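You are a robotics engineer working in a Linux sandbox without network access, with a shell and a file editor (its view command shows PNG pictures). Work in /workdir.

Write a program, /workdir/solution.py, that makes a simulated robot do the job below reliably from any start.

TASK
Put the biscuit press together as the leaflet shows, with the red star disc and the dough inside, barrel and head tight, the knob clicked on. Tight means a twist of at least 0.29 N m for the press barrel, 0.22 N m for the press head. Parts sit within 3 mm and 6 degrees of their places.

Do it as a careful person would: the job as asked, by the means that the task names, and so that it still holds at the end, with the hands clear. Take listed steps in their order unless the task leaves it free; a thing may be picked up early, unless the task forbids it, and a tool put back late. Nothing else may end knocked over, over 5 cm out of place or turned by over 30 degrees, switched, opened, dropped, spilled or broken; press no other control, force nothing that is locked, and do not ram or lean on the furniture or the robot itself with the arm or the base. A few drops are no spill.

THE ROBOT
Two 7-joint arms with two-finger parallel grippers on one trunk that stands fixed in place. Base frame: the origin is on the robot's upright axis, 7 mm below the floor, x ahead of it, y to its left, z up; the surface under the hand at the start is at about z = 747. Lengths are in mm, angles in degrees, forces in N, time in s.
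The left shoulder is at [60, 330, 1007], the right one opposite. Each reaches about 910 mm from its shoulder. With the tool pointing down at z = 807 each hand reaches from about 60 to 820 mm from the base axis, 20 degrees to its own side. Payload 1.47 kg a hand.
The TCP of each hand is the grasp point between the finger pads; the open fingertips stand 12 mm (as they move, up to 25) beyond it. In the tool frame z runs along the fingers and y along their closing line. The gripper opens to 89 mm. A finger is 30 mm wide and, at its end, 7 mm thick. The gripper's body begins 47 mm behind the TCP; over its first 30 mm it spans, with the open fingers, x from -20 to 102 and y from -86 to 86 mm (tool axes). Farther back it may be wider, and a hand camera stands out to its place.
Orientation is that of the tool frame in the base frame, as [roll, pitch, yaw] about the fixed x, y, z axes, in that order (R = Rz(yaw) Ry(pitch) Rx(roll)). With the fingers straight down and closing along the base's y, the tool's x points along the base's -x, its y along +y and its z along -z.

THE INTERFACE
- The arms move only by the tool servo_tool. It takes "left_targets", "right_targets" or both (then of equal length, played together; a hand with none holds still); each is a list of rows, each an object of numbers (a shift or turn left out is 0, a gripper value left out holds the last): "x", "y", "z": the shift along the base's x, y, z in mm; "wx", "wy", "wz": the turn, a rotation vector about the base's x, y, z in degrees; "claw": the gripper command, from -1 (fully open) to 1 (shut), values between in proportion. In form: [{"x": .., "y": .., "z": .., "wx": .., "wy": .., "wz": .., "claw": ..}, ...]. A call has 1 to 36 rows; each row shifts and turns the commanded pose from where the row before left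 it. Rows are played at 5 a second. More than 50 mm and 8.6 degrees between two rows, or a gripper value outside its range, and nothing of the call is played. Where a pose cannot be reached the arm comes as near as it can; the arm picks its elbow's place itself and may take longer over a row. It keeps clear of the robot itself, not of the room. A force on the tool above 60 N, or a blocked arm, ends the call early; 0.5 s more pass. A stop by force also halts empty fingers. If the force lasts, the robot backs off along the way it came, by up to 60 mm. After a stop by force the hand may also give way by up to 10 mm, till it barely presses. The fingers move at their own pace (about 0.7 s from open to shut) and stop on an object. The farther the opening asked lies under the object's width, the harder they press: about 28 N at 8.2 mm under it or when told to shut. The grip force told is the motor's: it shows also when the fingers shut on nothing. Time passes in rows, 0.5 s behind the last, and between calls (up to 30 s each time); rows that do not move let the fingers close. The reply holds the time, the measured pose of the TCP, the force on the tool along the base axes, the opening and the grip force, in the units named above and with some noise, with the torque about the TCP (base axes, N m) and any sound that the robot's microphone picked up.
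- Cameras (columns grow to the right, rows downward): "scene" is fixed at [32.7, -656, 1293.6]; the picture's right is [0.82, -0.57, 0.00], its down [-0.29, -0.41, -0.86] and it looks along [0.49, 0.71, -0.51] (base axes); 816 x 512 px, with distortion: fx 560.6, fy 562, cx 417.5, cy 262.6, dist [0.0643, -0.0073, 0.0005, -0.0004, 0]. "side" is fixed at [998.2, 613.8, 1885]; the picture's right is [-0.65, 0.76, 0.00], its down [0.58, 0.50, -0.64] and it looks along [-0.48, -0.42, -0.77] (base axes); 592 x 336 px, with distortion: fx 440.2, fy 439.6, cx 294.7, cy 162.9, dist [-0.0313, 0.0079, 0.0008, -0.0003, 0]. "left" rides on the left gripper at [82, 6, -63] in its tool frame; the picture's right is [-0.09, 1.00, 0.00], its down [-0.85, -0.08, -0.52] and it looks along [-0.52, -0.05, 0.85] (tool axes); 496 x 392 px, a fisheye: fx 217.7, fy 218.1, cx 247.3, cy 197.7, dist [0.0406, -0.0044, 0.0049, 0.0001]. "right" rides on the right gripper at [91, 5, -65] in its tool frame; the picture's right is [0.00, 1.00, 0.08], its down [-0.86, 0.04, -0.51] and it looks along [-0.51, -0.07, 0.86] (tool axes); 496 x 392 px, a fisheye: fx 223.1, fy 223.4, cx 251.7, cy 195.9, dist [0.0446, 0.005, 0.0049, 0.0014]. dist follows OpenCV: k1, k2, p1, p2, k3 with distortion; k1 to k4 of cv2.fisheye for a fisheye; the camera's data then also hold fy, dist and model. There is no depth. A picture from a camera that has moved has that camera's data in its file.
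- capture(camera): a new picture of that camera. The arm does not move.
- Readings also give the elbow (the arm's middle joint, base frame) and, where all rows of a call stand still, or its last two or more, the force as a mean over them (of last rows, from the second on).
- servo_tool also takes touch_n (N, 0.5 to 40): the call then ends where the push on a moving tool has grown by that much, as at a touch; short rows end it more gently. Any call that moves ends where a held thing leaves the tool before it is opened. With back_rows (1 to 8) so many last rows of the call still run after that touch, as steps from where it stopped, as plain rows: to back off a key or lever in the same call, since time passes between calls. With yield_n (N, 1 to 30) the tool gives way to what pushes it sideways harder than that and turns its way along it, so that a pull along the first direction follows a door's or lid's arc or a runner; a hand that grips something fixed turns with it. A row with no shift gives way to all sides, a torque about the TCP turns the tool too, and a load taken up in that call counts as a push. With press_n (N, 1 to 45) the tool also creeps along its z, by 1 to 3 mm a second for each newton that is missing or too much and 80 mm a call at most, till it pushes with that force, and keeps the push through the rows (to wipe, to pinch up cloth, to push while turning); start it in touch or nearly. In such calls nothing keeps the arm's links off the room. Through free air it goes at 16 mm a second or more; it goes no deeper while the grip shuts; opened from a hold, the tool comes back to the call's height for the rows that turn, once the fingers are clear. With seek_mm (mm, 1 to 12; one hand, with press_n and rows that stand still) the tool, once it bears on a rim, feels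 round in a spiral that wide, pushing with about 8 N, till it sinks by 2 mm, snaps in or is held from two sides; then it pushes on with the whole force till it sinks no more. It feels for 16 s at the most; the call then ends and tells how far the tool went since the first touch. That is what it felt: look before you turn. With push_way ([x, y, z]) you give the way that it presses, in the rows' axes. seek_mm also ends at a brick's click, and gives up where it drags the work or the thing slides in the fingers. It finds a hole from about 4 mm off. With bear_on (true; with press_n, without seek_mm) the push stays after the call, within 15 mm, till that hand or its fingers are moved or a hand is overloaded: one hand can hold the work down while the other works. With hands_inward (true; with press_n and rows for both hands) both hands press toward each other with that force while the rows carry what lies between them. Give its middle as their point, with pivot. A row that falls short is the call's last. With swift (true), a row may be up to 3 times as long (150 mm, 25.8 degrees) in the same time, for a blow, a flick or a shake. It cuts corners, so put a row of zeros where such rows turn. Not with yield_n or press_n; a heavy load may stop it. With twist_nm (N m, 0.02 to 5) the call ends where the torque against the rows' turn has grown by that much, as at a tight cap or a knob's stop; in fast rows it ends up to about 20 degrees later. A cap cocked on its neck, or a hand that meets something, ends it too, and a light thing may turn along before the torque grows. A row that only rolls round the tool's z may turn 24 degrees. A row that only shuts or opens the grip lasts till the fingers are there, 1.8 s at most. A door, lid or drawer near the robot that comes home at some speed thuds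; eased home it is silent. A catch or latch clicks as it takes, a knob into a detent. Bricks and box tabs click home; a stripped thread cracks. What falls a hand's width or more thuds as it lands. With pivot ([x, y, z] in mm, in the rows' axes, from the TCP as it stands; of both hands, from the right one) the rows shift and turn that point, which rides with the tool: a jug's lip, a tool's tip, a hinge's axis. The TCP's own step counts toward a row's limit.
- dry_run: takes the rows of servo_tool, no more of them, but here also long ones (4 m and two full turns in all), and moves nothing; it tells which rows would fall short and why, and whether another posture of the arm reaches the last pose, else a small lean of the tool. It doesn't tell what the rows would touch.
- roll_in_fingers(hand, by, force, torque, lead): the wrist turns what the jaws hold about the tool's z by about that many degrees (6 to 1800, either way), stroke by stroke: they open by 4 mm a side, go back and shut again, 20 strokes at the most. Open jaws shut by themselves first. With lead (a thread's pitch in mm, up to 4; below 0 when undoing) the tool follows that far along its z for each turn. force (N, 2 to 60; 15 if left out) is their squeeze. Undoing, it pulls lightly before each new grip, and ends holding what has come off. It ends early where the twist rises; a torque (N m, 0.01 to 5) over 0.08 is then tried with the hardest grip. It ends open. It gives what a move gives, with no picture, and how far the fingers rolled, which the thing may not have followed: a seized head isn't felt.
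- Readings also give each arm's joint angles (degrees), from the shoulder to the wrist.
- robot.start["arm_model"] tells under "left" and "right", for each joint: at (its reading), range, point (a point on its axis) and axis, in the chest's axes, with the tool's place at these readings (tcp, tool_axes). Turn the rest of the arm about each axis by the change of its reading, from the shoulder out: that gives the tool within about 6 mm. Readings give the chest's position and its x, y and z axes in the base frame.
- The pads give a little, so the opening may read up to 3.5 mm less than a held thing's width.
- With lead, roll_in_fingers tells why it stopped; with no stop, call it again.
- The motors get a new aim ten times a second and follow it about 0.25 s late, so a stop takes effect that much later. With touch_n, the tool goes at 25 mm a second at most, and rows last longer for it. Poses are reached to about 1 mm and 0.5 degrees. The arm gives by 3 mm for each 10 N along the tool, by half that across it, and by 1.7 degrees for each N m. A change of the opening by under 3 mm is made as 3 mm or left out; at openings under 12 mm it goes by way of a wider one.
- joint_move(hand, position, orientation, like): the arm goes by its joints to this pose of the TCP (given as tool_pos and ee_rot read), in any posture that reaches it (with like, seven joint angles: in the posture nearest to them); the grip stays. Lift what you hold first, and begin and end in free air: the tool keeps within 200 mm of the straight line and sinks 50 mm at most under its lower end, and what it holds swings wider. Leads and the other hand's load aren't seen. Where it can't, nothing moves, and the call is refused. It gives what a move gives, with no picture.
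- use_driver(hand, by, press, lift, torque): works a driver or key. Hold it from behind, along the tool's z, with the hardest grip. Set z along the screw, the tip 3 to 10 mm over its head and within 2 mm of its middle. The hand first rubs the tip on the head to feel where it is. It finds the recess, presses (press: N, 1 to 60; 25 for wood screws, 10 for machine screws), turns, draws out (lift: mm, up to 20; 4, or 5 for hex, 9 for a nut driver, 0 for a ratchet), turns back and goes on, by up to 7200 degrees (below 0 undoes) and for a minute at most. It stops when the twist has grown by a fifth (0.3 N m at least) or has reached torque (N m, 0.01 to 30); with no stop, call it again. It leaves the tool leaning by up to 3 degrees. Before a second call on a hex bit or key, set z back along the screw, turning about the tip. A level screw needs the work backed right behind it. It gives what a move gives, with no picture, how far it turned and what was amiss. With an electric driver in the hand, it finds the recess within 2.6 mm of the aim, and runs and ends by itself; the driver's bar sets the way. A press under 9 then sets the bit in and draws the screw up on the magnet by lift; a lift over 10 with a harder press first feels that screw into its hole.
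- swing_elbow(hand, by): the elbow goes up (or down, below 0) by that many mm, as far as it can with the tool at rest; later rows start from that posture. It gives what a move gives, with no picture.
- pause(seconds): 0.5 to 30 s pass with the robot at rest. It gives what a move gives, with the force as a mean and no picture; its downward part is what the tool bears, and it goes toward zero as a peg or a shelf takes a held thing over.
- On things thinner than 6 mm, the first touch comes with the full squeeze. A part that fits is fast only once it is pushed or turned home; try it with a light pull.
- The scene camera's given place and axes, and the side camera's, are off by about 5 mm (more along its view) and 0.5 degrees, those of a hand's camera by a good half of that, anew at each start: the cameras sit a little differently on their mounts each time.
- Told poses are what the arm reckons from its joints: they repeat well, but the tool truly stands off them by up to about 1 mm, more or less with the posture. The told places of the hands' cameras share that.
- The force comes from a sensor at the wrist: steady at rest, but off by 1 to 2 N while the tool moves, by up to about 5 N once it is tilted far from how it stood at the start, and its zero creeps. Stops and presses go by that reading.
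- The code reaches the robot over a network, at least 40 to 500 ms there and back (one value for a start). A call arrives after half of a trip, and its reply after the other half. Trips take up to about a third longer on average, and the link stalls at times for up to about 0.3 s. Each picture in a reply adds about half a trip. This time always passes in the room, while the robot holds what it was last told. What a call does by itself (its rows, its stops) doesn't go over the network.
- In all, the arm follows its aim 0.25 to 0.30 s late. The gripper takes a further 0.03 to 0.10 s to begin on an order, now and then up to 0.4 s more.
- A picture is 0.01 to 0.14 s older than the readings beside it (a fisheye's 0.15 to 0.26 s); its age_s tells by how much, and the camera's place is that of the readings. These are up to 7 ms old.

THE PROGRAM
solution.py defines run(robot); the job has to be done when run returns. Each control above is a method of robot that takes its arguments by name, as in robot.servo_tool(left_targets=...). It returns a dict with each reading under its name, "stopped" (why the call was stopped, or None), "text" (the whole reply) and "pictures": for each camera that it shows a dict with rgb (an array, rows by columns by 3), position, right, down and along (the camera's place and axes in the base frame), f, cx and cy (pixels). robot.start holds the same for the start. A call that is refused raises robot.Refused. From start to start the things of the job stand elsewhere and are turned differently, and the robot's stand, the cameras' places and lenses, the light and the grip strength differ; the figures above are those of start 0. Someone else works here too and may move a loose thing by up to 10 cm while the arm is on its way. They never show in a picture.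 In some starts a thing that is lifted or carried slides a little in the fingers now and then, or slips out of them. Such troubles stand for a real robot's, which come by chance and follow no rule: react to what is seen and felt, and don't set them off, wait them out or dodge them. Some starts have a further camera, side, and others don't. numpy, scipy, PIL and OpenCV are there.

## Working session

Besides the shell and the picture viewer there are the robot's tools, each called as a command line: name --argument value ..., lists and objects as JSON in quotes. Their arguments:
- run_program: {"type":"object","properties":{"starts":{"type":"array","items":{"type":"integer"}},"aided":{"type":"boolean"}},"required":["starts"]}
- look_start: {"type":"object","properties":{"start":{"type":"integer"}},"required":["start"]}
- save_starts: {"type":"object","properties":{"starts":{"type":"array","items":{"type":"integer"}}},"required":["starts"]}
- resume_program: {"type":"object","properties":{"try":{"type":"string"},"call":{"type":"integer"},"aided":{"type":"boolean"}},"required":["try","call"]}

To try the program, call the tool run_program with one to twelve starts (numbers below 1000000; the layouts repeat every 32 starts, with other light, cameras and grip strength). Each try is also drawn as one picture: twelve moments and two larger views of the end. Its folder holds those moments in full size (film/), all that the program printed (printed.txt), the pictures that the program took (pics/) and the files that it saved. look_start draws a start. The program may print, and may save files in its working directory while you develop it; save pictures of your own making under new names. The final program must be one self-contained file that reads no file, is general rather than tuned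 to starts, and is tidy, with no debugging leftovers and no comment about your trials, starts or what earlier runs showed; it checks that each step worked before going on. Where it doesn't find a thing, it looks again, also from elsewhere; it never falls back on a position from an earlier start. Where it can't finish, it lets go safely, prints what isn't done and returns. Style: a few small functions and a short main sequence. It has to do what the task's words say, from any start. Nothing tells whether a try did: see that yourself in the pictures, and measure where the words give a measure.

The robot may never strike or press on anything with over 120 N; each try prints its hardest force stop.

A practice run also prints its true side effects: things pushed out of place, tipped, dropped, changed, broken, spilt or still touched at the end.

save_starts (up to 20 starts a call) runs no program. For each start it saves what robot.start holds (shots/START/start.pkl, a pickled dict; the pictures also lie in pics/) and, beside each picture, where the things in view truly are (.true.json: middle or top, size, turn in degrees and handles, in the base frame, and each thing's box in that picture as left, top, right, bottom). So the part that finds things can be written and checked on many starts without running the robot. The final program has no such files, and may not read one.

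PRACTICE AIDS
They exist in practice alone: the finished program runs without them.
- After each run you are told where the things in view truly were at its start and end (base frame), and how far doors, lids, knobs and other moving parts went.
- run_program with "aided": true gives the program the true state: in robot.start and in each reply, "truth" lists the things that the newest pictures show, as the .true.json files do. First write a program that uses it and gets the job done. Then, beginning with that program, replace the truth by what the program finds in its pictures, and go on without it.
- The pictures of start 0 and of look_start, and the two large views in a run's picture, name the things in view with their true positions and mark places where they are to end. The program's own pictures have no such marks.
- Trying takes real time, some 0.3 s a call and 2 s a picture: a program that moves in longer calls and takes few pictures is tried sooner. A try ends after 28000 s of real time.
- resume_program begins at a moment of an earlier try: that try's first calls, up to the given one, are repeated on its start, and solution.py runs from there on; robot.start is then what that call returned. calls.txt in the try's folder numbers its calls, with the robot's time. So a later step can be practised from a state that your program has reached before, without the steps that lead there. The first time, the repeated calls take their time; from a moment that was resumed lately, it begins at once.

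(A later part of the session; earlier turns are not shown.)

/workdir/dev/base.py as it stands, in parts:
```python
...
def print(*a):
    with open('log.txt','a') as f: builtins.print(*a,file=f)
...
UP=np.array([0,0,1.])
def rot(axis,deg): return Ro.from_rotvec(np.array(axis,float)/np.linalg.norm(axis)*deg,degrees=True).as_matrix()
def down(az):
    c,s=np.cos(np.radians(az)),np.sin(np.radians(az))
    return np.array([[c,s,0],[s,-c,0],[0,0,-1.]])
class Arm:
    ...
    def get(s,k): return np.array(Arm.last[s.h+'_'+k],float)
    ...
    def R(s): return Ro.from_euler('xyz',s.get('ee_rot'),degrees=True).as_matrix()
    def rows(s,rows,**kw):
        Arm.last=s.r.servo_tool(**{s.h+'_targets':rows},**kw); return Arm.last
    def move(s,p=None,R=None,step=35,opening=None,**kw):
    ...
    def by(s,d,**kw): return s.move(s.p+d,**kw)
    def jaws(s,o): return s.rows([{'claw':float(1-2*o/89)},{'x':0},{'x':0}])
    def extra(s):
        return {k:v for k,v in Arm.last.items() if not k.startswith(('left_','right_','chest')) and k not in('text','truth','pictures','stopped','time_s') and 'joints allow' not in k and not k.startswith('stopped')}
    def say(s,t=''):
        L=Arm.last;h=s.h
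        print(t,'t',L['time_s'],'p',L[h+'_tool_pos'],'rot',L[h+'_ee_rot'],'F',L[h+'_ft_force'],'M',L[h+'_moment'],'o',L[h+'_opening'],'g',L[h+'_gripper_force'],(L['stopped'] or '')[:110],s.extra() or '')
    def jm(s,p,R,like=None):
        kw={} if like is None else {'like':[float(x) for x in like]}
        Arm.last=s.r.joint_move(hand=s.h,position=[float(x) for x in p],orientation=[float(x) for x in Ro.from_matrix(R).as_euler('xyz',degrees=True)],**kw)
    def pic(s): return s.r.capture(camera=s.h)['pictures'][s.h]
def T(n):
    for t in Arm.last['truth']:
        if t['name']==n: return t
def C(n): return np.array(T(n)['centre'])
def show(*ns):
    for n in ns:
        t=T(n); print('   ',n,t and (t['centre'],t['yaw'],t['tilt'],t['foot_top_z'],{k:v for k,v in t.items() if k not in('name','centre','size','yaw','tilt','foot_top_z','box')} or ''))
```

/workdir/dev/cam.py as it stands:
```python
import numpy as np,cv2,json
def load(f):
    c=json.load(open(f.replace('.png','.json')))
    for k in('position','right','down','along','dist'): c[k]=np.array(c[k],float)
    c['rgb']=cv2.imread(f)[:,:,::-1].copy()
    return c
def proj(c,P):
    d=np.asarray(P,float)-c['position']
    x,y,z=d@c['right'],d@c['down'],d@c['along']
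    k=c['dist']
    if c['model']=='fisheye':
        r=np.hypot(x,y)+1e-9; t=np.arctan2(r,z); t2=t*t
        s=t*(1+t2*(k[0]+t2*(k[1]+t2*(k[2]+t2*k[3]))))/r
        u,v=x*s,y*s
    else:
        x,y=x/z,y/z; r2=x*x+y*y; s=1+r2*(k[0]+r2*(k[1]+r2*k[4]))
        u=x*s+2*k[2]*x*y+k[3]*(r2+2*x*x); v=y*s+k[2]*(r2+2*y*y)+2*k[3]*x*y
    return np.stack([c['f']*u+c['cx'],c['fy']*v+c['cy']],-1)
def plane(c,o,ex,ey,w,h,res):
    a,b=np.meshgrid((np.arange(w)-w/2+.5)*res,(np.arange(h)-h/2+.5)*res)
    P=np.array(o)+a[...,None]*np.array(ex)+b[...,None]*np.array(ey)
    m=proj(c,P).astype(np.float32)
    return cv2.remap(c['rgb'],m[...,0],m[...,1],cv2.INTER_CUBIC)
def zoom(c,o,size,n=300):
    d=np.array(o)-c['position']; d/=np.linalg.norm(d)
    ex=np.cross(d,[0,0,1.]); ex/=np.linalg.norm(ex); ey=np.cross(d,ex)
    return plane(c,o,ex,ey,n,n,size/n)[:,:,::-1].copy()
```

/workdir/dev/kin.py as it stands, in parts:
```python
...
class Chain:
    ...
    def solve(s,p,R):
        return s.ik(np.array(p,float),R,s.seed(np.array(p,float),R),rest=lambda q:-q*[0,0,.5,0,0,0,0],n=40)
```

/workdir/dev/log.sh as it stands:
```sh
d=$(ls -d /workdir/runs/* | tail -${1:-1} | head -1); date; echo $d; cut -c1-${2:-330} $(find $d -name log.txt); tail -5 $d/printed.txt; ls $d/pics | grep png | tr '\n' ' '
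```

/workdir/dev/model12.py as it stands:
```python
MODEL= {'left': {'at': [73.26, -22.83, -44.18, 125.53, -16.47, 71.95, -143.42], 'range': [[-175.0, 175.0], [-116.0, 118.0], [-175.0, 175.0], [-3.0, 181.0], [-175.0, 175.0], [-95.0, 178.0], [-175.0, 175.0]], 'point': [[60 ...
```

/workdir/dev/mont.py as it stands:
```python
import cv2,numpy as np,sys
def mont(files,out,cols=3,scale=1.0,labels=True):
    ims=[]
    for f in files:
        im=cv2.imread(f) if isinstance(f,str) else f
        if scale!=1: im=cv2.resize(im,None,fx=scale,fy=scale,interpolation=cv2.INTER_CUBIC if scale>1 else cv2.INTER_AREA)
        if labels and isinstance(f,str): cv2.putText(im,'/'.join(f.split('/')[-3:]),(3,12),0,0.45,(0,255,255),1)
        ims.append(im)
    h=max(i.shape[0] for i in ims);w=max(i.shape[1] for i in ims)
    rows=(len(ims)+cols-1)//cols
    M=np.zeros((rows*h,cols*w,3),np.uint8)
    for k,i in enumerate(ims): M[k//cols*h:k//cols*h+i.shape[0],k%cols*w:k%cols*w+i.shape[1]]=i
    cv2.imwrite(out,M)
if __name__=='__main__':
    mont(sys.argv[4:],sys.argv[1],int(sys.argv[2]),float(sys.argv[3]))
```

```bash
cd /workdir; sh dev/log.sh 1 200; d=$(ls -d runs/* | tail -1); tail -1 $d/calls.txt; python3 dev/mont.py v/a.png 2 1 $(ls $d/pics/*.png | tail -2)
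```

```text
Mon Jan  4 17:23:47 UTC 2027
/workdir/runs/009_start12
 t 127.3 p [503.7, -11.1, 773.9] rot [179.7, 44.9, 110.0] F [-0.7, -0.3, -0.5] M [-0.03, -0.11, 0.08] o 74.9 g 0.1  
[-26.9  60.2  71.3 125.3  65.3 -20.6  53. ]
hold t 129.0 p [503.5, -11.1, 773.9] rot [179.7, 44.9, 110.0] F [-0.6, -0.2, -0.5] M [-0.06, -0.07, 0.07] o 53.8 g 28.1  
(40.0, 30.0, 761.0, 0, array([508., -23., 750.]))
[ 27.48  -5.01   0.   117.56   0.01  67.47  52.48] [ 27.4  -5.    0.1 117.6   0.   67.4  52.4]
 t 136.7 p [508.3, -24.4, 866.7] rot [-180.0, 0.0, -25.0] F [0.4, -2.6, -0.6] M [-0.01, -0.03, -0.02] o 55.8 g 0.0  
right hand would fall short: row 14, 15, 16, 17, 18 (row 14: the arm would meet the other arm; short by 0.0 mm and 7.0 degrees; another posture of the arm reaches the last pose)
right hand would fall short: row 17, 18 (row 17: joint 7 at its end (1 is at the shoulder); short by 0.0 mm and 10.0 degrees; another posture of the arm reaches the last pose)
 t 141.8 p [508.3, -22.9, 866.9] rot [-179.8, 0.1, -115.3] F [-1.2, 0.1, 3.6] M [-0.11, -0.06, 0.04] o 44.1 g 27.6  
(309.0, 30.0, 761.0, 0, array([508., -23., 750.]))
 t 148.3 p [508.1, -23.5, 867.2] rot [-179.7, -0.3, -115.1] F [-2.4, -2.1, 3.7] M [-0.08, -0.17, 0.03] o 44.5 g 27.4  
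(218.0, 31.0, 760.0, 1, array([509., -22., 750.]))
 t 155.9 p [508.1, -23.1, 866.6] rot [-179.8, -0.3, -115.3] F [-1.6, -2.7, 3.6] M [0.03, -0.06, 0.02] o 44.5 g 27.8  
(128.0, 31.0, 759.0, 1, array([509., -22., 750.]))
 t 162.8 p [507.9, -23.4, 865.8] rot [-179.8, -0.3, -114.9] F [-0.6, -1.1, 3.1] M [-0.05, 0.0, 0.03] o 44.5 g 27.3  
(39.0, 31.0, 759.0, 0, array([509., -22., 750.]))
 t 169.7 p [508.2, -23.3, 865.2] rot [-179.9, -0.1, -115.2] F [-1.2, -2.1, 3.4] M [-0.14, -0.24, 0.04] o 44.1 g 27.5  
(308.0, 31.0, 758.0, 1, array([509., -22., 750.]))
 t 176.3 p [508.3, -23.0, 864.3] rot [-179.8, -0.3, -115.0] F [-1.1, -1.5, 3.4] M [-0.11, 0.02, 0.04] o 44.1 g 27.8  
(219.0, 31.0, 757.0, 0, array([509., -22., 750.]))
 t 183.2 p [507.7, -23.5, 863.8] rot [-179.9, -0.2, -115.1] F [-1.1, -1.8, 3.4] M [-0.15, -0.14, 0.03] o 44.1 g 27.7  
(129.0, 31.0, 756.0, 0, array([509., -22., 750.]))
 t 190.1 p [507.8, -23.4, 863.2] rot [-179.8, -0.1, -115.3] F [-1.9, -2.0, 3.4] M [-0.24, -0.14, 0.04] o 44.5 g 28.0  
(38.0, 31.0, 756.0, 1, array([509., -22., 750.]))
 t 197.9 p [507.6, -23.5, 862.5] rot [-179.6, 0.0, -115.2] F [-2.6, -2.4, 4.3] M [-0.22, -0.19, 0.05] o 44.5 g 27.4  
(307.0, 31.0, 755.0, 1, array([509., -22., 750.]))
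 t 205.6 p [507.6, -23.0, 862.2] rot [180.0, 0.3, -83.5] F [-0.3, 2.7, -0.1] M [0.08, 0.12, -0.04] o 43.7 g 26.1 stopped in row 6 (right hand): the torque grew by the amount asked; the commanded pose 
(256.0, 31.0, 755.0, 0, array([508., -23., 750.]))
 t 206.9 p [507.9, -23.1, 862.2] rot [-179.9, 0.3, -86.2] F [-0.5, 2.3, 0.7] M [0.21, 0.16, 0.09] o 43.7 g 26.3  
(253.0, 31.0, 755.0, 0, array([508., -23., 750.])) [-0.04 -0.19  0.  ] [-0.4 -2.5 -0.2]
 t 208.3 p [507.9, -23.2, 862.1] rot [-180.0, 0.3, -88.8] F [-0.1, 3.3, 0.2] M [0.14, 0.21, 0.29] o 43.7 g 26.5  
(252.0, 30.0, 755.0, 0, array([508., -23., 750.])) [ 0.09 -0.29 -0.23] [-0.4 -3.4  0.4]
 t 209.6 p [507.7, -23.2, 862.0] rot [179.9, 0.3, -91.7] F [-1.3, 3.1, 1.3] M [-0.16, 0.49, 0.4] o 43.7 g 26.5  
(249.0, 30.0, 755.0, 0, array([508., -23., 750.])) [ 0.27 -0.33 -0.31] [ 0.8 -2.9  0.5]
 t 211.0 p [507.7, -23.2, 862.0] rot [179.8, 0.2, -94.2] F [-2.8, 2.1, 1.3] M [-0.02, 0.31, 0.57] o 43.7 g 26.8  
(246.0, 30.0, 755.0, 0, array([508., -23., 750.])) [ 0.1  -0.09 -0.46] [ 1.6 -2.4  1. ]
(246.0, 31.0, 755.0, 0, array([508., -22., 750.]))
(246.0, 31.0, 755.0, 0, array([509., -22., 750.]))
117_scene.png 118_left.png 143 218.3 s servo_tool
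```

View /workdir/v/a.png

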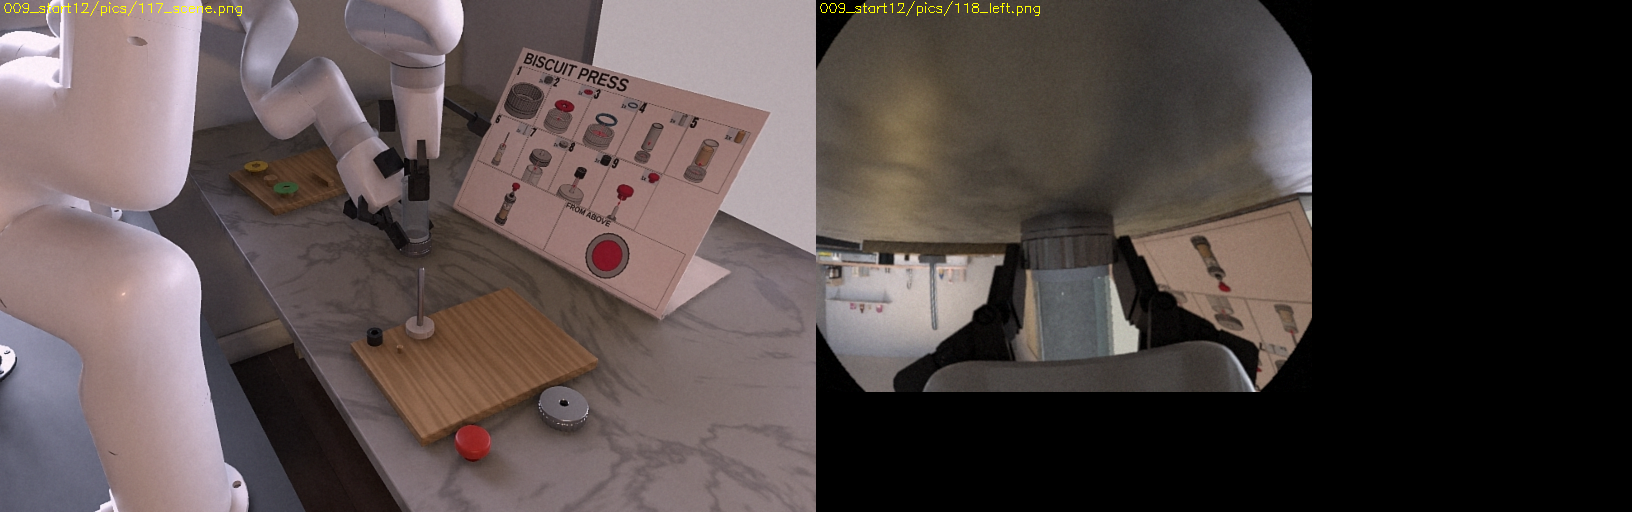

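```bash
cd /workdir
cat > dev/e7.py <<'E'
def rel(a='press head',b='press barrel'):
    return (T(a)['yaw']-T(b)['yaw'])%360, T(b)['yaw'], T(a)['foot_top_z'],T(a)['tilt'],C(a)
def run(robot):
    L=Arm(robot,'left');R=Arm(robot,'right')
    K={h:Chain(MODEL[h]) for h in('left','right')}
    def go(A,p,Rm):
        q=K[A.h].solve(p,Rm); A.jm(p,Rm,q)
    tz=737
    def top(n): return np.r_[C(n)[:2],T(n)['foot_top_z'][1]]
    go(R,[400,-250,1000],down(-20))
    b=top('press barrel')
    d=top('dough log'); go(L,d+UP*150,down(0)); L.move(d+UP*(24.6-14),opening=50)
    for o in (40,37,34,31): L.jaws(o); L.say(o)
    L.pic(); L.by([0,0,170]); L.say(); L.move(b+UP*80); L.pic(); show('dough log'); L.by([0,0,-60],step=4,touch_n=2); L.say(); L.jaws(44); L.say(); show('dough log'); L.by([0,0,80]); L.pic()
    go(L,[400,250,1000],down(60))
    p=top('plunger'); R.move(p+UP*60,opening=40); R.move(p+UP*3); R.jaws(0); R.say('plunger'); R.pic(); R.by([0,0,150]); R.move(b+UP*115); R.pic(); show('plunger')
    R.by([0,0,-80],step=4,touch_n=2.5); R.say(); show('plunger'); R.jaws(25); R.by([0,0,80]); show('plunger','dough log'); R.pic()
    h=top('press head'); R.move(h+UP*200,down(-70),opening=70); R.move(h+UP*(22-13)); R.jaws(0); R.say('head'); R.pic(); R.by([0,0,220]); p=top('plunger')
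    R.move(p+UP*60); R.move(p+UP*22); R.pic(); show('press head'); R.by([0,0,-70],step=4,touch_n=3); R.say(); show('press head','plunger','press barrel'); R.pic()
    Rh=rot(UP,110)@rot([0,1,0],50)@down(0); back=np.array([np.cos(np.radians(110)),np.sin(np.radians(110)),0])
    g=np.array([b[0],b[1],tz+60])+back*10
    go(L,g+back*120+UP*120,Rh); L.move(g+back*50,opening=65); L.move(g,step=10); L.jaws(0); L.say('hold'); robot.capture(camera='scene')
    R.jaws(64); R.rows([{'wz':20}]*3)
    for i in range(12):
        R.jaws(0); r=R.rows([{'wz':-20,'z':-0.15}]*6,twist_nm=0.12); R.say(); print(rel())
        if r['stopped']: break
        R.jaws(64); R.rows([{'wz':24}]*5)
    for i in range(12):
        R.rows([{'wz':-2},{'x':0},{'x':0}]); R.say(); print(rel(),L.get('moment'),L.get('ft_force'))
        if R.get('moment')[2]>0.33: break
    R.jaws(66); print(rel()); L.jaws(65); L.by(back*50); L.by(back*50+[0,0,100]); R.by([0,0,110]); print(rel()); R.pic(); show('plunger')
    c=top('stop collar'); R.move([c[0],c[1],R.p[2]],opening=40); R.move(c+UP*(25-11)); R.jaws(0); R.say('collar'); R.pic(); R.by([0,0,200]); p=top('plunger')
    R.move(p+UP*60); R.move(p+UP*34); R.pic(); show('stop collar','plunger'); R.by([0,0,-70],step=4,touch_n=3); R.say(); show('stop collar'); R.jaws(35); R.by([0,0,100]); show('stop collar')
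    c=top('plunger knob'); R.move([c[0],c[1],R.p[2]],down(-90),opening=55); R.move(c+UP*(24.3-14)); R.jaws(0); R.say('knob'); R.pic(); R.by([0,0,220]); p=top('plunger')
    R.move(p+UP*70); R.move(p+UP*44); R.pic(); show('plunger knob','plunger'); R.by([0,0,-30],step=2,touch_n=3); R.say(); show('plunger knob','plunger','dough log')
    for i in range(8):
        R.rows([{'z':-1.5},{'x':0},{'x':0}]); R.say(); show('plunger knob')
    R.jaws(50); R.by([0,0,60]); show('plunger knob','plunger','dough log'); robot.capture(camera='scene')
E
cat dev/base.py dev/kin.py dev/model12.py dev/e7.py > solution.py
```

```text
(no output)
```

resume_program --try "runs/009_start12" --call 143 --aided true

```text
start 12: the program ran to its end; ended at 429 s after 122 calls; force stops 0; side effects: none; picture: runs/010_start12/film.png
truly, at the start (base frame, mm): press foot ring middle [507.0, -23.0, 750.0], turned 30.0 degrees; star disc middle [381.0, 294.0, 767.0], turned -107.0 degrees; sealing ring middle [472.0, 253.0, 765.0], turned 129.0 degrees; dough log middle [584.0, 435.0, 763.0], turned 63.0 degrees; plunger middle [395.0, -222.0, 802.0], turned 28.0 degrees; stop collar middle [334.0, -210.0, 759.0], turned 89.0 degrees; press barrel middle [592.0, 322.0, 774.0], turned -97.0 degrees; press head middle [468.0, -416.0, 745.0], turned 63.0 degrees; plunger knob middle [345.0, -410.0, 750.0], turned -37.0 degrees; diamond disc middle [390.0, 237.0, 767.0], turned -83.0 degrees; disc stand middle [471.0, 307.0, 751.0], turned -83.0 degrees; flower disc middle [375.0, 355.0, 767.0], turned -83.0 degrees; plunger stand middle [432.0, -288.0, 749.0], turned -91.0 degrees; biscuit press leaflet middle [765.0, -132.0, 869.0], turned -82.0 degrees
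truly, at the end (base frame, mm): press foot ring middle [509.0, -21.0, 750.0], turned 30.0 degrees; dough log middle [510.0, -22.0, 777.0], turned 53.0 degrees; plunger middle [510.0, -21.0, 853.0], turned 28.0 degrees; stop collar middle [511.0, -21.0, 868.0], turned 74.0 degrees; press barrel middle [509.0, -21.0, 804.0], turned -83.0 degrees; press head middle [509.0, -21.0, 852.0], turned -85.0 degrees; plunger knob middle [511.0, -21.0, 908.0], turned -37.0 degrees; diamond disc middle [390.0, 237.0, 767.0], turned -83.0 degrees; disc stand middle [471.0, 307.0, 751.0], turned -83.0 degrees; biscuit press leaflet middle [765.0, -132.0, 869.0], turned -82.0 degrees; flower disc middle [375.0, 355.0, 767.0], turned -83.0 degrees; plunger stand middle [432.0, -288.0, 749.0], turned -91.0 degrees
```

```bash
cd /workdir; sh dev/log.sh 1 300 | sed 's/ rot \[[^]]*\]//; s/the force on the tool changed.*now l/TOUCH/'; d=$(ls -d runs/* | tail -1); tail -1 $d/calls.txt; python3 dev/mont.py v/a.png 5 0.7 $(ls $d/pics/*t.png | tail -15)
```

```text
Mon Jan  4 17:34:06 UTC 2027
/workdir/runs/010_start12
40 t 230.9 p [583.8, 436.2, 801.4] F [-0.5, -0.8, -0.1] M [0.13, -0.08, -0.02] o 39.8 g 0.0  
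37 t 232.4 p [583.8, 436.2, 801.4] F [-0.5, -0.8, -0.1] M [0.13, -0.07, -0.02] o 36.3 g 0.1  
34 t 233.7 p [583.8, 436.1, 801.5] F [-0.6, -0.8, 0.0] M [0.11, -0.1, -0.01] o 33.5 g 0.3  
31 t 235.3 p [584.0, 436.2, 801.9] F [-1.0, -0.9, 2.1] M [0.1, -0.06, -0.01] o 30.8 g 2.5  
 t 237.6 p [583.5, 436.2, 971.1] F [-0.3, -0.6, -0.9] M [0.09, -0.05, -0.01] o 30.8 g 2.5  
    dough log ([510.0, -22.0, 894.0], 62.0, 0, [868.0, 920.0], '')
 t 245.6 p [509.9, -21.3, 879.5] F [-0.5, -0.5, 0.5] M [0.13, -0.06, -0.01] o 30.8 g 2.7 stopped in row 16 (left hand): TOUCH 
 t 247.2 p [509.9, -21.3, 879.5] F [-0.4, -0.5, 0.2] M [0.09, -0.06, -0.01] o 43.7 g 0.0  
    dough log ([509.0, -24.0, 777.0], 53.0, 0, [751.0, 803.0], '')
plunger t 255.7 p [395.3, -221.6, 855.2] F [0.0, -0.3, 0.3] M [0.03, 0.0, 0.0] o 8.6 g 27.8  
    plunger ([509.0, -22.0, 915.0], 29.0, 0, [865.0, 965.0], '')
 t 265.3 p [510.0, -21.8, 905.7] F [-0.1, 0.2, 0.4] M [-0.03, -0.01, 0.01] o 8.6 g 27.9 stopped in row 19 (right hand): the force on the tool changed by as much as was asked; the commanded pose now  
    plunger ([510.0, -22.0, 853.0], 29.0, 0, [803.0, 903.0], '')
    plunger ([510.0, -22.0, 853.0], 29.0, 0, [803.0, 904.0], '')
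    dough log ([509.0, -23.0, 777.0], 54.0, 0, [751.0, 803.0], '')
head t 275.9 p [468.9, -416.0, 763.0] F [-0.3, 0.3, 0.5] M [-0.02, -0.01, 0.0] o 53.8 g 27.9  
    press head ([510.0, -22.0, 908.0], 63.0, 0, [899.0, 917.0], '')
 t 287.4 p [510.3, -22.0, 879.7] F [-0.3, 0.1, -0.4] M [-0.01, -0.03, 0.0] o 53.8 g 28.1 stopped in row 14 (right hand): the force on the tool changed by as much as was asked; the commanded pose now  
    press head ([510.0, -22.0, 862.0], 63.0, 0, [853.0, 871.0], '')
    plunger ([510.0, -21.0, 853.0], 29.0, 0, [803.0, 904.0], '')
    press barrel ([510.0, -21.0, 804.0], -83.0, 0, [755.0, 854.0], '')
hold t 295.8 p [505.4, -11.9, 797.5] F [-0.8, -1.0, 0.0] M [0.09, -0.08, 0.11] o 43.7 g 27.5  
 t 302.5 p [509.0, -22.2, 880.4] F [-2.2, -1.7, 3.7] M [-0.04, 0.02, 0.06] o 53.4 g 28.3  
(27.0, -83.0, [849.0, 866.0], 0, array([511., -20., 858.]))
 t 310.4 p [508.8, -22.7, 879.3] F [-3.4, -1.3, 2.3] M [0.08, 0.1, 0.03] o 53.8 g 28.2  
(264.0, -83.0, [848.0, 865.0], 0, array([512., -19., 857.]))
 t 317.2 p [508.9, -21.9, 879.5] F [-2.8, -1.7, 4.4] M [-0.04, -0.07, 0.03] o 52.6 g 27.9  
(145.0, -83.0, [847.0, 864.0], 0, array([511., -20., 856.]))
 t 325.4 p [508.8, -22.3, 878.6] F [-2.6, -1.4, 2.5] M [-0.11, -0.1, 0.08] o 53.8 g 28.4  
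(26.0, -83.0, [846.0, 863.0], 0, array([510., -21., 855.]))
 t 332.1 p [508.8, -22.1, 878.7] F [-3.1, -1.6, 3.9] M [-0.07, -0.05, 0.08] o 53.8 g 27.5  
(267.0, -83.0, [845.0, 863.0], 0, array([511., -21., 854.]))
 t 339.8 p [508.7, -21.9, 877.5] F [-2.9, -2.1, 3.9] M [-0.03, -0.04, 0.07] o 53.4 g 27.9  
(148.0, -83.0, [844.0, 862.0], 0, array([510., -20., 853.]))
 t 347.6 p [509.0, -22.2, 877.0] F [-2.8, -1.9, 4.3] M [-0.03, -0.06, 0.07] o 53.4 g 28.0  
(29.0, -83.0, [843.0, 861.0], 0, array([511., -20., 852.]))
 t 354.6 p [509.7, -22.3, 876.6] F [0.4, 1.5, 0.8] M [0.0, 0.01, -0.11] o 53.4 g 27.5 stopped in row 3 (right hand): the torque grew by the amount asked; the commanded pose is now the measured one 
(10.0, -83.0, [843.0, 860.0], 0, array([509., -22., 852.]))
 t 356.2 p [509.7, -22.4, 876.6] F [-1.7, 1.2, 0.9] M [-0.01, 0.06, 0.17] o 53.4 g 27.0  
(10.0, -84.0, [843.0, 860.0], 0, array([509., -22., 852.])) [ 0.07 -0.01 -0.04] [ 1.4 -2.1 -0.3]
 t 357.6 p [510.0, -22.4, 876.6] F [-2.5, 1.0, 0.9] M [0.0, 0.03, 0.18] o 53.4 g 27.8  
(8.0, -84.0, [843.0, 860.0], 0, array([509., -22., 852.])) [ 0.1   0.05 -0.07] [ 1.8 -2.1  0.6]
 t 358.9 p [509.9, -22.4, 876.6] F [-2.8, 1.1, 0.7] M [-0.01, 0.03, 0.2] o 53.4 g 27.2  
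(6.0, -84.0, [843.0, 860.0], 0, array([509., -22., 852.])) [ 0.06  0.03 -0.11] [ 1.9 -1.8  0.6]
 t 360.3 p [509.8, -22.4, 876.6] F [-2.4, 1.3, 0.6] M [-0.01, 0.09, 0.22] o 53.4 g 27.7  
(4.0, -84.0, [843.0, 860.0], 0, array([509., -22., 852.])) [ 0.07 -0.01 -0.09] [ 2.1 -1.7  0.4]
 t 361.7 p [509.9, -22.5, 876.6] F [-2.7, 1.2, 0.7] M [0.01, 0.04, 0.21] o 53.4 g 27.1  
(2.0, -84.0, [843.0, 860.0], 0, array([509., -22., 852.])) [ 0.08  0.02 -0.09] [ 2.1 -1.9  0.5]
 t 363.1 p [509.6, -22.5, 876.5] F [-1.7, 0.9, 0.2] M [-0.02, -0.01, 0.2] o 53.4 g 27.4  
(0.0, -84.0, [843.0, 860.0], 0, array([509., -22., 852.])) [ 0.06 -0.03 -0.1 ] [ 1.8 -1.6  0.5]
 t 364.5 p [509.8, -22.6, 876.5] F [-2.8, 1.3, 0.7] M [-0.08, 0.01, 0.3] o 53.4 g 27.2  
(358.0, -84.0, [843.0, 860.0], 0, array([509., -22., 852.])) [ 0.08 -0.01 -0.17] [ 2.  -1.5  0.7]
 t 365.8 p [510.3, -23.3, 876.5] F [-2.1, 0.0, 0.7] M [-0.05, 0.04, 0.26] o 53.0 g 26.3  
(358.0, -84.0, [843.0, 860.0], 0, array([509., -21., 852.])) [ 0.04 -0.01 -0.16] [ 1.7 -1.   0.7]
 t 367.2 p [510.3, -23.1, 876.5] F [-1.9, -1.5, 0.7] M [-0.06, 0.08, 0.47] o 53.0 g 26.1  
(358.0, -84.0, [843.0, 860.0], 0, array([508., -21., 852.])) [-0.01 -0.02 -0.35] [1.5 0.4 0.6]
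(358.0, -83.0, [843.0, 860.0], 0, array([508., -22., 852.]))
(358.0, -83.0, [843.0, 860.0], 0, array([508., -21., 852.]))
    plunger ([509.0, -21.0, 853.0], 28.0, 0, [803.0, 904.0], '')
collar t 382.0 p [333.3, -209.9, 781.4] F [-0.1, 0.5, 0.3] M [-0.07, -0.01, 0.01] o 20.3 g 27.9  
    stop collar ([509.0, -22.0, 916.0], 89.0, 0, [908.0, 924.0], '')
    plunger ([509.0, -21.0, 853.0], 28.0, 0, [803.0, 904.0], '')
 t 392.4 p [509.2, -20.6, 889.6] F [0.3, 0.1, 0.7] M [0.0, 0.02, 0.0] o 20.3 g 28.0 stopped in row 15 (right hand): the force on the tool changed by as much as was asked; the commanded pose now  
    stop collar ([510.0, -21.0, 868.0], 89.0, 0, [860.0, 875.0], '')
    stop collar ([510.0, -21.0, 868.0], 89.0, 0, [860.0, 875.0], '')
knob t 402.9 p [344.7, -410.5, 775.3] F [0.2, 0.3, 0.2] M [-0.03, 0.02, 0.0] o 37.1 g 28.1  
    plunger knob ([510.0, -22.0, 923.0], -37.0, 0, [909.0, 937.0], '')
    plunger ([510.0, -21.0, 853.0], 28.0, 0, [803.0, 904.0], '')
 t 413.6 p [510.5, -21.1, 933.1] F [0.0, 0.7, 0.5] M [-0.07, 0.02, 0.01] o 37.1 g 27.5 stopped in row 11 (right hand): the force on the tool changed by as much as was asked; the commanded pose now  
    plunger knob ([510.0, -21.0, 908.0], -37.0, 0, [894.0, 922.0], '')
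    plunger ([510.0, -21.0, 853.0], 28.0, 0, [803.0, 903.0], '')
    dough log ([510.0, -22.0, 777.0], 53.0, 0, [751.0, 803.0], '')
 t 414.9 p [510.5, -20.8, 932.4] F [-0.1, 0.6, 2.8] M [-0.1, 0.03, 0.01] o 37.1 g 27.5  
    plunger knob ([510.0, -21.0, 907.0], -37.0, 0, [894.0, 921.0], '')
 t 416.2 p [510.3, -20.7, 931.5] F [-0.2, 0.3, 3.7] M [-0.03, 0.01, 0.01] o 37.1 g 28.2  
    plunger knob ([510.0, -21.0, 907.0], -37.0, 0, [893.0, 920.0], '')
 t 417.6 p [510.0, -21.0, 929.5] F [-0.1, 0.6, 2.3] M [-0.01, -0.05, 0.0] o 37.1 g 27.9  
    plunger knob ([510.0, -21.0, 904.0], -37.0, 0, [891.0, 918.0], '')
 t 419.1 p [510.2, -20.8, 929.0] F [-0.4, 0.4, 3.0] M [-0.04, -0.03, 0.01] o 37.1 g 28.0  
    plunger knob ([510.0, -21.0, 904.0], -37.0, 0, [890.0, 918.0], '')
 t 420.5 p [510.6, -20.8, 927.6] F [-0.2, 0.2, 3.2] M [-0.03, 0.02, 0.01] o 37.1 g 27.9  
    plunger knob ([510.0, -21.0, 903.0], -37.0, 0, [889.0, 916.0], '')
 t 421.9 p [510.4, -20.9, 926.6] F [-0.5, 0.3, 4.0] M [-0.02, 0.0, 0.01] o 37.1 g 28.6  
    plunger knob ([511.0, -21.0, 902.0], -37.0, 0, [888.0, 915.0], '')
 t 423.2 p [510.8, -20.6, 925.7] F [-0.5, 0.2, 5.0] M [-0.03, 0.04, 0.01] o 37.1 g 27.3  
    plunger knob ([511.0, -21.0, 901.0], -37.0, 0, [887.0, 915.0], '')
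 t 424.6 p [510.6, -20.5, 924.9] F [-0.9, 0.1, 6.2] M [-0.03, 0.06, 0.01] o 37.1 g 28.3  
    plunger knob ([511.0, -21.0, 900.0], -37.0, 0, [886.0, 914.0], '')
SHORT right [510.6 -20.5 987. ] [510.4 -20.8 981.2] None {}
    plunger knob ([511.0, -21.0, 908.0], -37.0, 0, [895.0, 922.0], '')
    plunger ([510.0, -21.0, 853.0], 28.0, 0, [803.0, 904.0], '')
    dough log ([510.0, -22.0, 777.0], 53.0, 0, [751.0, 803.0], '')
188_left.png 192_left.png 196_left.png 202_right.png 205_right.png 209_right.png 214_right.png 218_right.png 221_right.png 226_scene.png 277_right.png 281_right.png 286_right.png 293_right.png 298_right.png 310_scene.png 265 428.9 s capture
```

View /workdir/v/a.png

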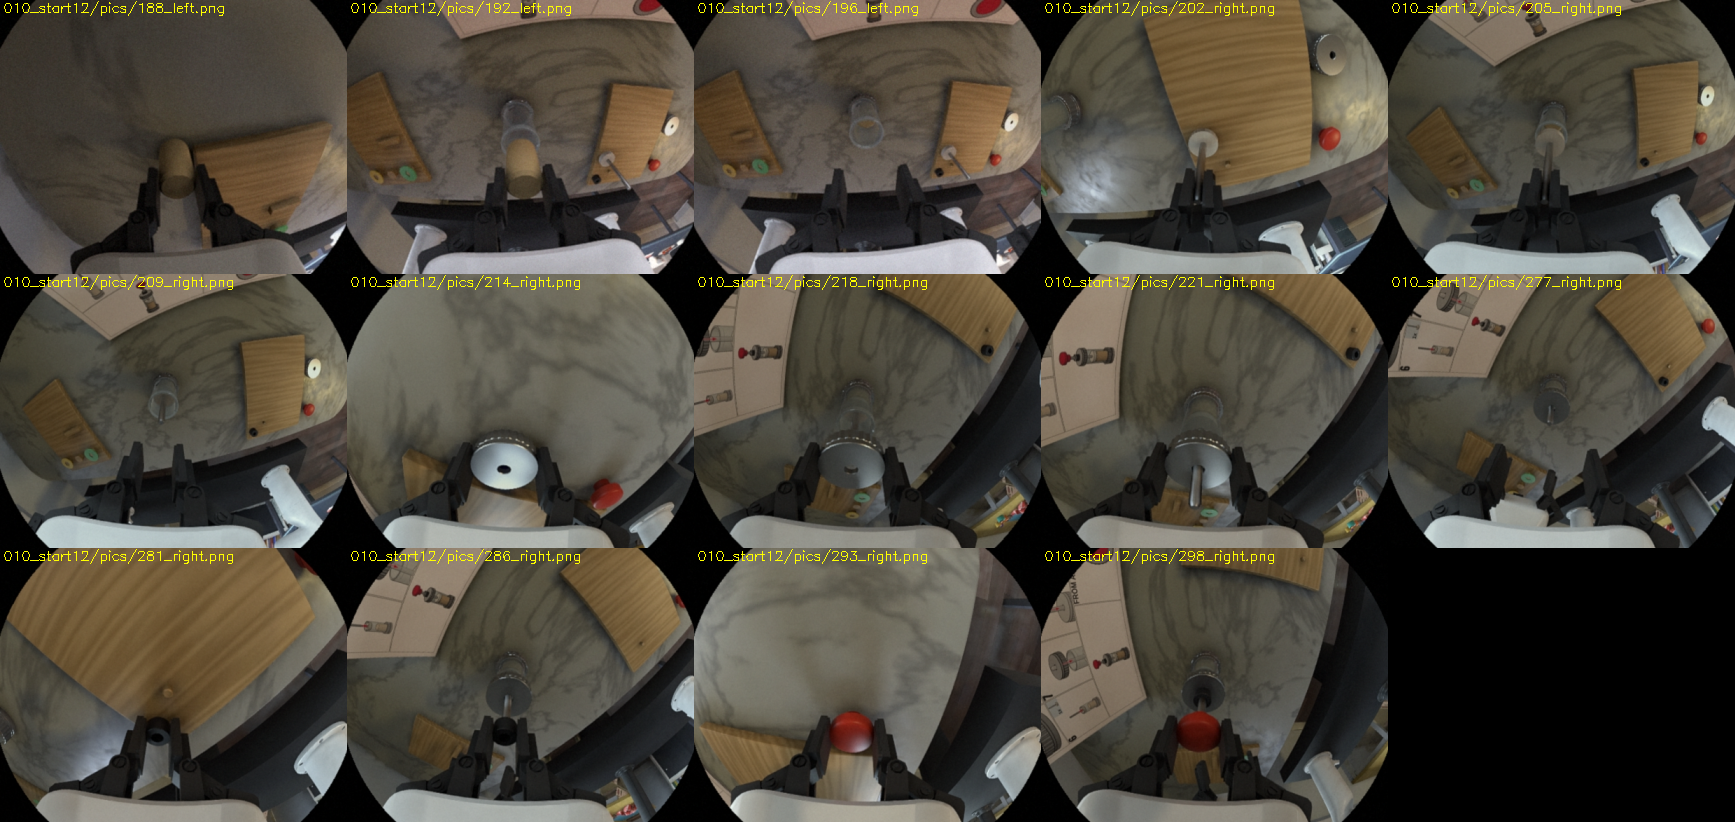

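```bash
cd /workdir
tail -6 runs/010_start12/calls.txt
cat > dev/e8.py <<'E'
def run(robot):
    L=Arm(robot,'left');R=Arm(robot,'right')
    for i in range(22):
        R.rows([{'z':-1.5},{'x':0},{'x':0}]); print(R.p[2],R.get('ft_force'),R.extra(),[T(n)['foot_top_z'] for n in('plunger knob','plunger','dough log')])
        if R.get('ft_force')[2]>40 or R.extra(): break
    R.by([0,0,12],step=3); R.jaws(50); R.by([0,0,60]); show('plunger knob','plunger','dough log'); robot.pause(seconds=5); robot.capture(camera='scene')
E
cat dev/base.py dev/e8.py > solution.py
```

```text
260 421.9 s servo_tool
261 423.2 s servo_tool
262 424.6 s servo_tool
263 427.2 s servo_tool
264 428.6 s servo_tool
265 428.9 s capture
```

resume_program --try "runs/010_start12" --call 262 --aided true

```text
start 12: the program ran to its end; ended at 469 s after 29 calls; force stops 0; side effects: press dough broken; picture: runs/011_start12/film.png
truly, at the start (base frame, mm): press foot ring middle [507.0, -23.0, 750.0], turned 30.0 degrees; star disc middle [381.0, 294.0, 767.0], turned -107.0 degrees; sealing ring middle [472.0, 253.0, 765.0], turned 129.0 degrees; dough log middle [584.0, 435.0, 763.0], turned 63.0 degrees; plunger middle [395.0, -222.0, 802.0], turned 28.0 degrees; stop collar middle [334.0, -210.0, 759.0], turned 89.0 degrees; press barrel middle [592.0, 322.0, 774.0], turned -97.0 degrees; press head middle [468.0, -416.0, 745.0], turned 63.0 degrees; plunger knob middle [345.0, -410.0, 750.0], turned -37.0 degrees; diamond disc middle [390.0, 237.0, 767.0], turned -83.0 degrees; disc stand middle [471.0, 307.0, 751.0], turned -83.0 degrees; flower disc middle [375.0, 355.0, 767.0], turned -83.0 degrees; plunger stand middle [432.0, -288.0, 749.0], turned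 -91.0 degrees; biscuit press leaflet middle [765.0, -132.0, 869.0], turned -82.0 degrees
truly, at the end (base frame, mm): press foot ring middle [515.0, -18.0, 750.0], turned 30.0 degrees; star disc middle [515.0, -18.0, 749.0], turned -107.0 degrees; dough log middle [516.0, -19.0, 772.0], turned 53.0 degrees; plunger middle [515.0, -18.0, 844.0], turned 28.0 degrees; stop collar middle [515.0, -18.0, 868.0], turned 74.0 degrees; press barrel middle [515.0, -18.0, 804.0], turned -83.0 degrees; press head middle [515.0, -18.0, 852.0], turned -85.0 degrees; plunger knob middle [515.0, -18.0, 899.0], turned -36.0 degrees; diamond disc middle [390.0, 237.0, 767.0], turned -83.0 degrees; disc stand middle [471.0, 307.0, 751.0], turned -83.0 degrees; biscuit press leaflet middle [765.0, -132.0, 869.0], turned -82.0 degrees; flower disc middle [375.0, 355.0, 767.0], turned -83.0 degrees; plunger stand middle [432.0, -288.0, 749.0], turned -91.0 degrees
```

```bash
cd /workdir; sh dev/log.sh 1 300
```

```text
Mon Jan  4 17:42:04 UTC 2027
/workdir/runs/011_start12
924.3 [-1.5 -0.2  7.4] {} [[886.0, 913.0], [794.0, 895.0], [746.0, 799.0]]
923.7 [-1.4 -0.2  8.7] {} [[885.0, 913.0], [794.0, 894.0], [746.0, 798.0]]
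923.2 [-1.8 -0.3 10.1] {} [[884.0, 912.0], [793.0, 894.0], [746.0, 798.0]]
922.5 [-1.3  0.2 10.9] {} [[884.0, 911.0], [792.0, 893.0], [745.0, 798.0]]
921.4 [-1.5  0.1 11.7] {} [[882.0, 910.0], [791.0, 892.0], [745.0, 797.0]]
920.8 [-0.9  0.1 12.4] {} [[882.0, 910.0], [790.0, 891.0], [745.0, 797.0]]
919.4 [-2.  -0.1 13.6] {} [[881.0, 908.0], [789.0, 890.0], [744.0, 796.0]]
918.7 [-2.3 -0.2 14.1] {} [[880.0, 907.0], [788.0, 889.0], [744.0, 796.0]]
917.5 [-2.5 -0.3 15.1] {} [[879.0, 906.0], [787.0, 888.0], [743.0, 795.0]]
917.0 [-1.2 -0.1 15.6] {} [[878.0, 906.0], [787.0, 887.0], [743.0, 795.0]]
916.0 [-1.3  0.  16.5] {} [[877.0, 905.0], [786.0, 886.0], [742.0, 794.0]]
914.9 [-1.6 -0.3 17.5] {} [[876.0, 904.0], [785.0, 885.0], [742.0, 794.0]]
914.1 [-2.1 -0.5 18.7] {} [[875.0, 903.0], [784.0, 885.0], [741.0, 794.0]]
914.1 [-2.9 -1.2 20.8] {} [[875.0, 903.0], [784.0, 885.0], [741.0, 794.0]]
914.1 [-3.  -1.3 22.3] {} [[875.0, 903.0], [784.0, 885.0], [741.0, 794.0]]
914.1 [-3.2 -1.2 25.2] {} [[875.0, 903.0], [784.0, 885.0], [741.0, 794.0]]
914.0 [-3.6 -1.5 26.5] {} [[875.0, 903.0], [784.0, 885.0], [741.0, 794.0]]
913.9 [-3.9 -2.  28.6] {} [[875.0, 903.0], [784.0, 885.0], [741.0, 794.0]]
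913.8 [-4.1 -1.5 30.1] {} [[875.0, 903.0], [784.0, 885.0], [741.0, 794.0]]
913.7 [-3.4 -2.4 32.5] {} [[875.0, 903.0], [784.0, 885.0], [741.0, 794.0]]
913.9 [-2.1 -0.6 33.1] {} [[875.0, 903.0], [784.0, 885.0], [741.0, 794.0]]
913.8 [-3.  -0.6 34.8] {} [[875.0, 903.0], [784.0, 885.0], [741.0, 793.0]]
SHORT right [515.4 -16.8 925.8] [514.3 -17.9 913.6] None {}
SHORT right [514.5 -17.6 977.8] [509.9 -21.6 960.2] None {}
    plunger knob ([515.0, -18.0, 899.0], -36.0, 0, [885.0, 913.0], '')
    plunger ([515.0, -18.0, 844.0], 28.0, 0, [794.0, 894.0], '')
    dough log ([516.0, -19.0, 772.0], 53.0, 0, [746.0, 798.0], '')
341_scene.png 
```

```bash
cd /workdir; grep -n "{'" $(find runs/010_start12 runs/009_start12 -name log.txt) | sed 's/ p \[.*{/ {/' | cut -c1-250; sed -n 250,256p runs/010_start12/calls.txt
cat > dev/e8.py <<'E'
def run(robot):
    L=Arm(robot,'left');R=Arm(robot,'right')
    for i in range(3):
        R.rows([{'z':3}]*3); print(R.p[2],R.get('ft_force'),R.extra(),[T(n)['foot_top_z'] for n in('plunger knob','plunger','dough log')])
    Rh=rot(UP,110)@rot([0,1,0],50)@down(0); back=np.array([np.cos(np.radians(110)),np.sin(np.radians(110)),0])
    R.rows([{'z':4}]*3); show('plunger knob','plunger')
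    if T('plunger')['foot_top_z'][1]<906:
        R.by([0,0,100]); R.move(R=rot(np.cross(back,UP),50)@R.R)
        L.move(C('plunger knob')+back*40-UP*10,Rh,opening=89)
    else: L.move(C('plunger knob')+back*60-UP*20,Rh)
    L.pic()
E
cat dev/base.py dev/e8.py > solution.py
```

```text
250 405.6 s servo_tool
251 409.1 s servo_tool
252 410.3 s servo_tool
253 410.5 s capture
254 413.6 s servo_tool
255 414.9 s servo_tool
256 416.2 s servo_tool
```

resume_program --try "runs/010_start12" --call 262 --aided true

```text
start 12: the program ran to its end; ended at 439 s after 10 calls; force stops 0; side effects: press knob is still touched; picture: runs/012_start12/film.png
truly, at the start (base frame, mm): press foot ring middle [507.0, -23.0, 750.0], turned 30.0 degrees; star disc middle [381.0, 294.0, 767.0], turned -107.0 degrees; sealing ring middle [472.0, 253.0, 765.0], turned 129.0 degrees; dough log middle [584.0, 435.0, 763.0], turned 63.0 degrees; plunger middle [395.0, -222.0, 802.0], turned 28.0 degrees; stop collar middle [334.0, -210.0, 759.0], turned 89.0 degrees; press barrel middle [592.0, 322.0, 774.0], turned -97.0 degrees; press head middle [468.0, -416.0, 745.0], turned 63.0 degrees; plunger knob middle [345.0, -410.0, 750.0], turned -37.0 degrees; diamond disc middle [390.0, 237.0, 767.0], turned -83.0 degrees; disc stand middle [471.0, 307.0, 751.0], turned -83.0 degrees; flower disc middle [375.0, 355.0, 767.0], turned -83.0 degrees; plunger stand middle [432.0, -288.0, 749.0], turned -91.0 degrees; biscuit press leaflet middle [765.0, -132.0, 869.0], turned -82.0 degrees
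truly, at the end (base frame, mm): press foot ring middle [509.0, -21.0, 750.0], turned 30.0 degrees; sealing ring middle [510.0, -21.0, 753.0], turned 129.0 degrees; dough log middle [510.0, -22.0, 777.0], turned 53.0 degrees; plunger middle [510.0, -21.0, 853.0], turned 28.0 degrees; stop collar middle [510.0, -21.0, 868.0], turned 74.0 degrees; press barrel middle [509.0, -21.0, 804.0], turned -83.0 degrees; press head middle [509.0, -21.0, 852.0], turned -85.0 degrees; plunger knob middle [504.0, -4.0, 1044.0], turned -24.0 degrees; diamond disc middle [390.0, 237.0, 767.0], turned -83.0 degrees; biscuit press leaflet middle [765.0, -132.0, 869.0], turned -82.0 degrees; disc stand middle [471.0, 307.0, 751.0], turned -83.0 degrees; plunger stand middle [432.0, -288.0, 749.0], turned -91.0 degrees; flower disc middle [375.0, 355.0, 767.0], turned -83.0 degrees
```

```bash
cd /workdir; sh dev/log.sh 1 300;  python3 - <<'E'
import sys,glob; sys.path.insert(0,'dev')
from cam import *; from mont import mont
d=sorted(glob.glob('runs/*'))[-1]
def st(i):
    lo,hi=np.percentile(i,[1,99.5]); return np.clip((i-lo)/(hi-lo)*255,0,255).astype(np.uint8)
ims=[cv2.imread(sorted(glob.glob(d+'/pics/*left.png'))[-1])]
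im=cv2.rotate(cv2.imread('runs/003_start0/pics/016_right.png'),cv2.ROTATE_180)
ims.append(st(cv2.resize(im[170:260,200:280],None,fx=5,fy=5,interpolation=cv2.INTER_CUBIC)))
im=cv2.rotate(cv2.imread('runs/003_start0/pics/011_right.png'),cv2.ROTATE_180)
ims.append(st(cv2.resize(im[95:185,190:330],None,fx=4,fy=4,interpolation=cv2.INTER_CUBIC)))
mont(ims,'v/a.png',3)
E
```

```text
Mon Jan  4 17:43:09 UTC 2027
/workdir/runs/012_start12
930.8 [-0.2  0.8  1.8] {} [[892.0, 920.0], [800.0, 901.0], [750.0, 802.0]]
938.7 [-0.3  0.4 -0.3] {} [[900.0, 927.0], [803.0, 903.0], [751.0, 803.0]]
948.2 [-0.4  0.4 -0.1] {} [[910.0, 937.0], [803.0, 904.0], [751.0, 803.0]]
    plunger knob ([510.0, -21.0, 935.0], -37.0, 0, [921.0, 949.0], '')
    plunger ([510.0, -21.0, 853.0], 28.0, 0, [803.0, 904.0], '')
321_left.png 
```

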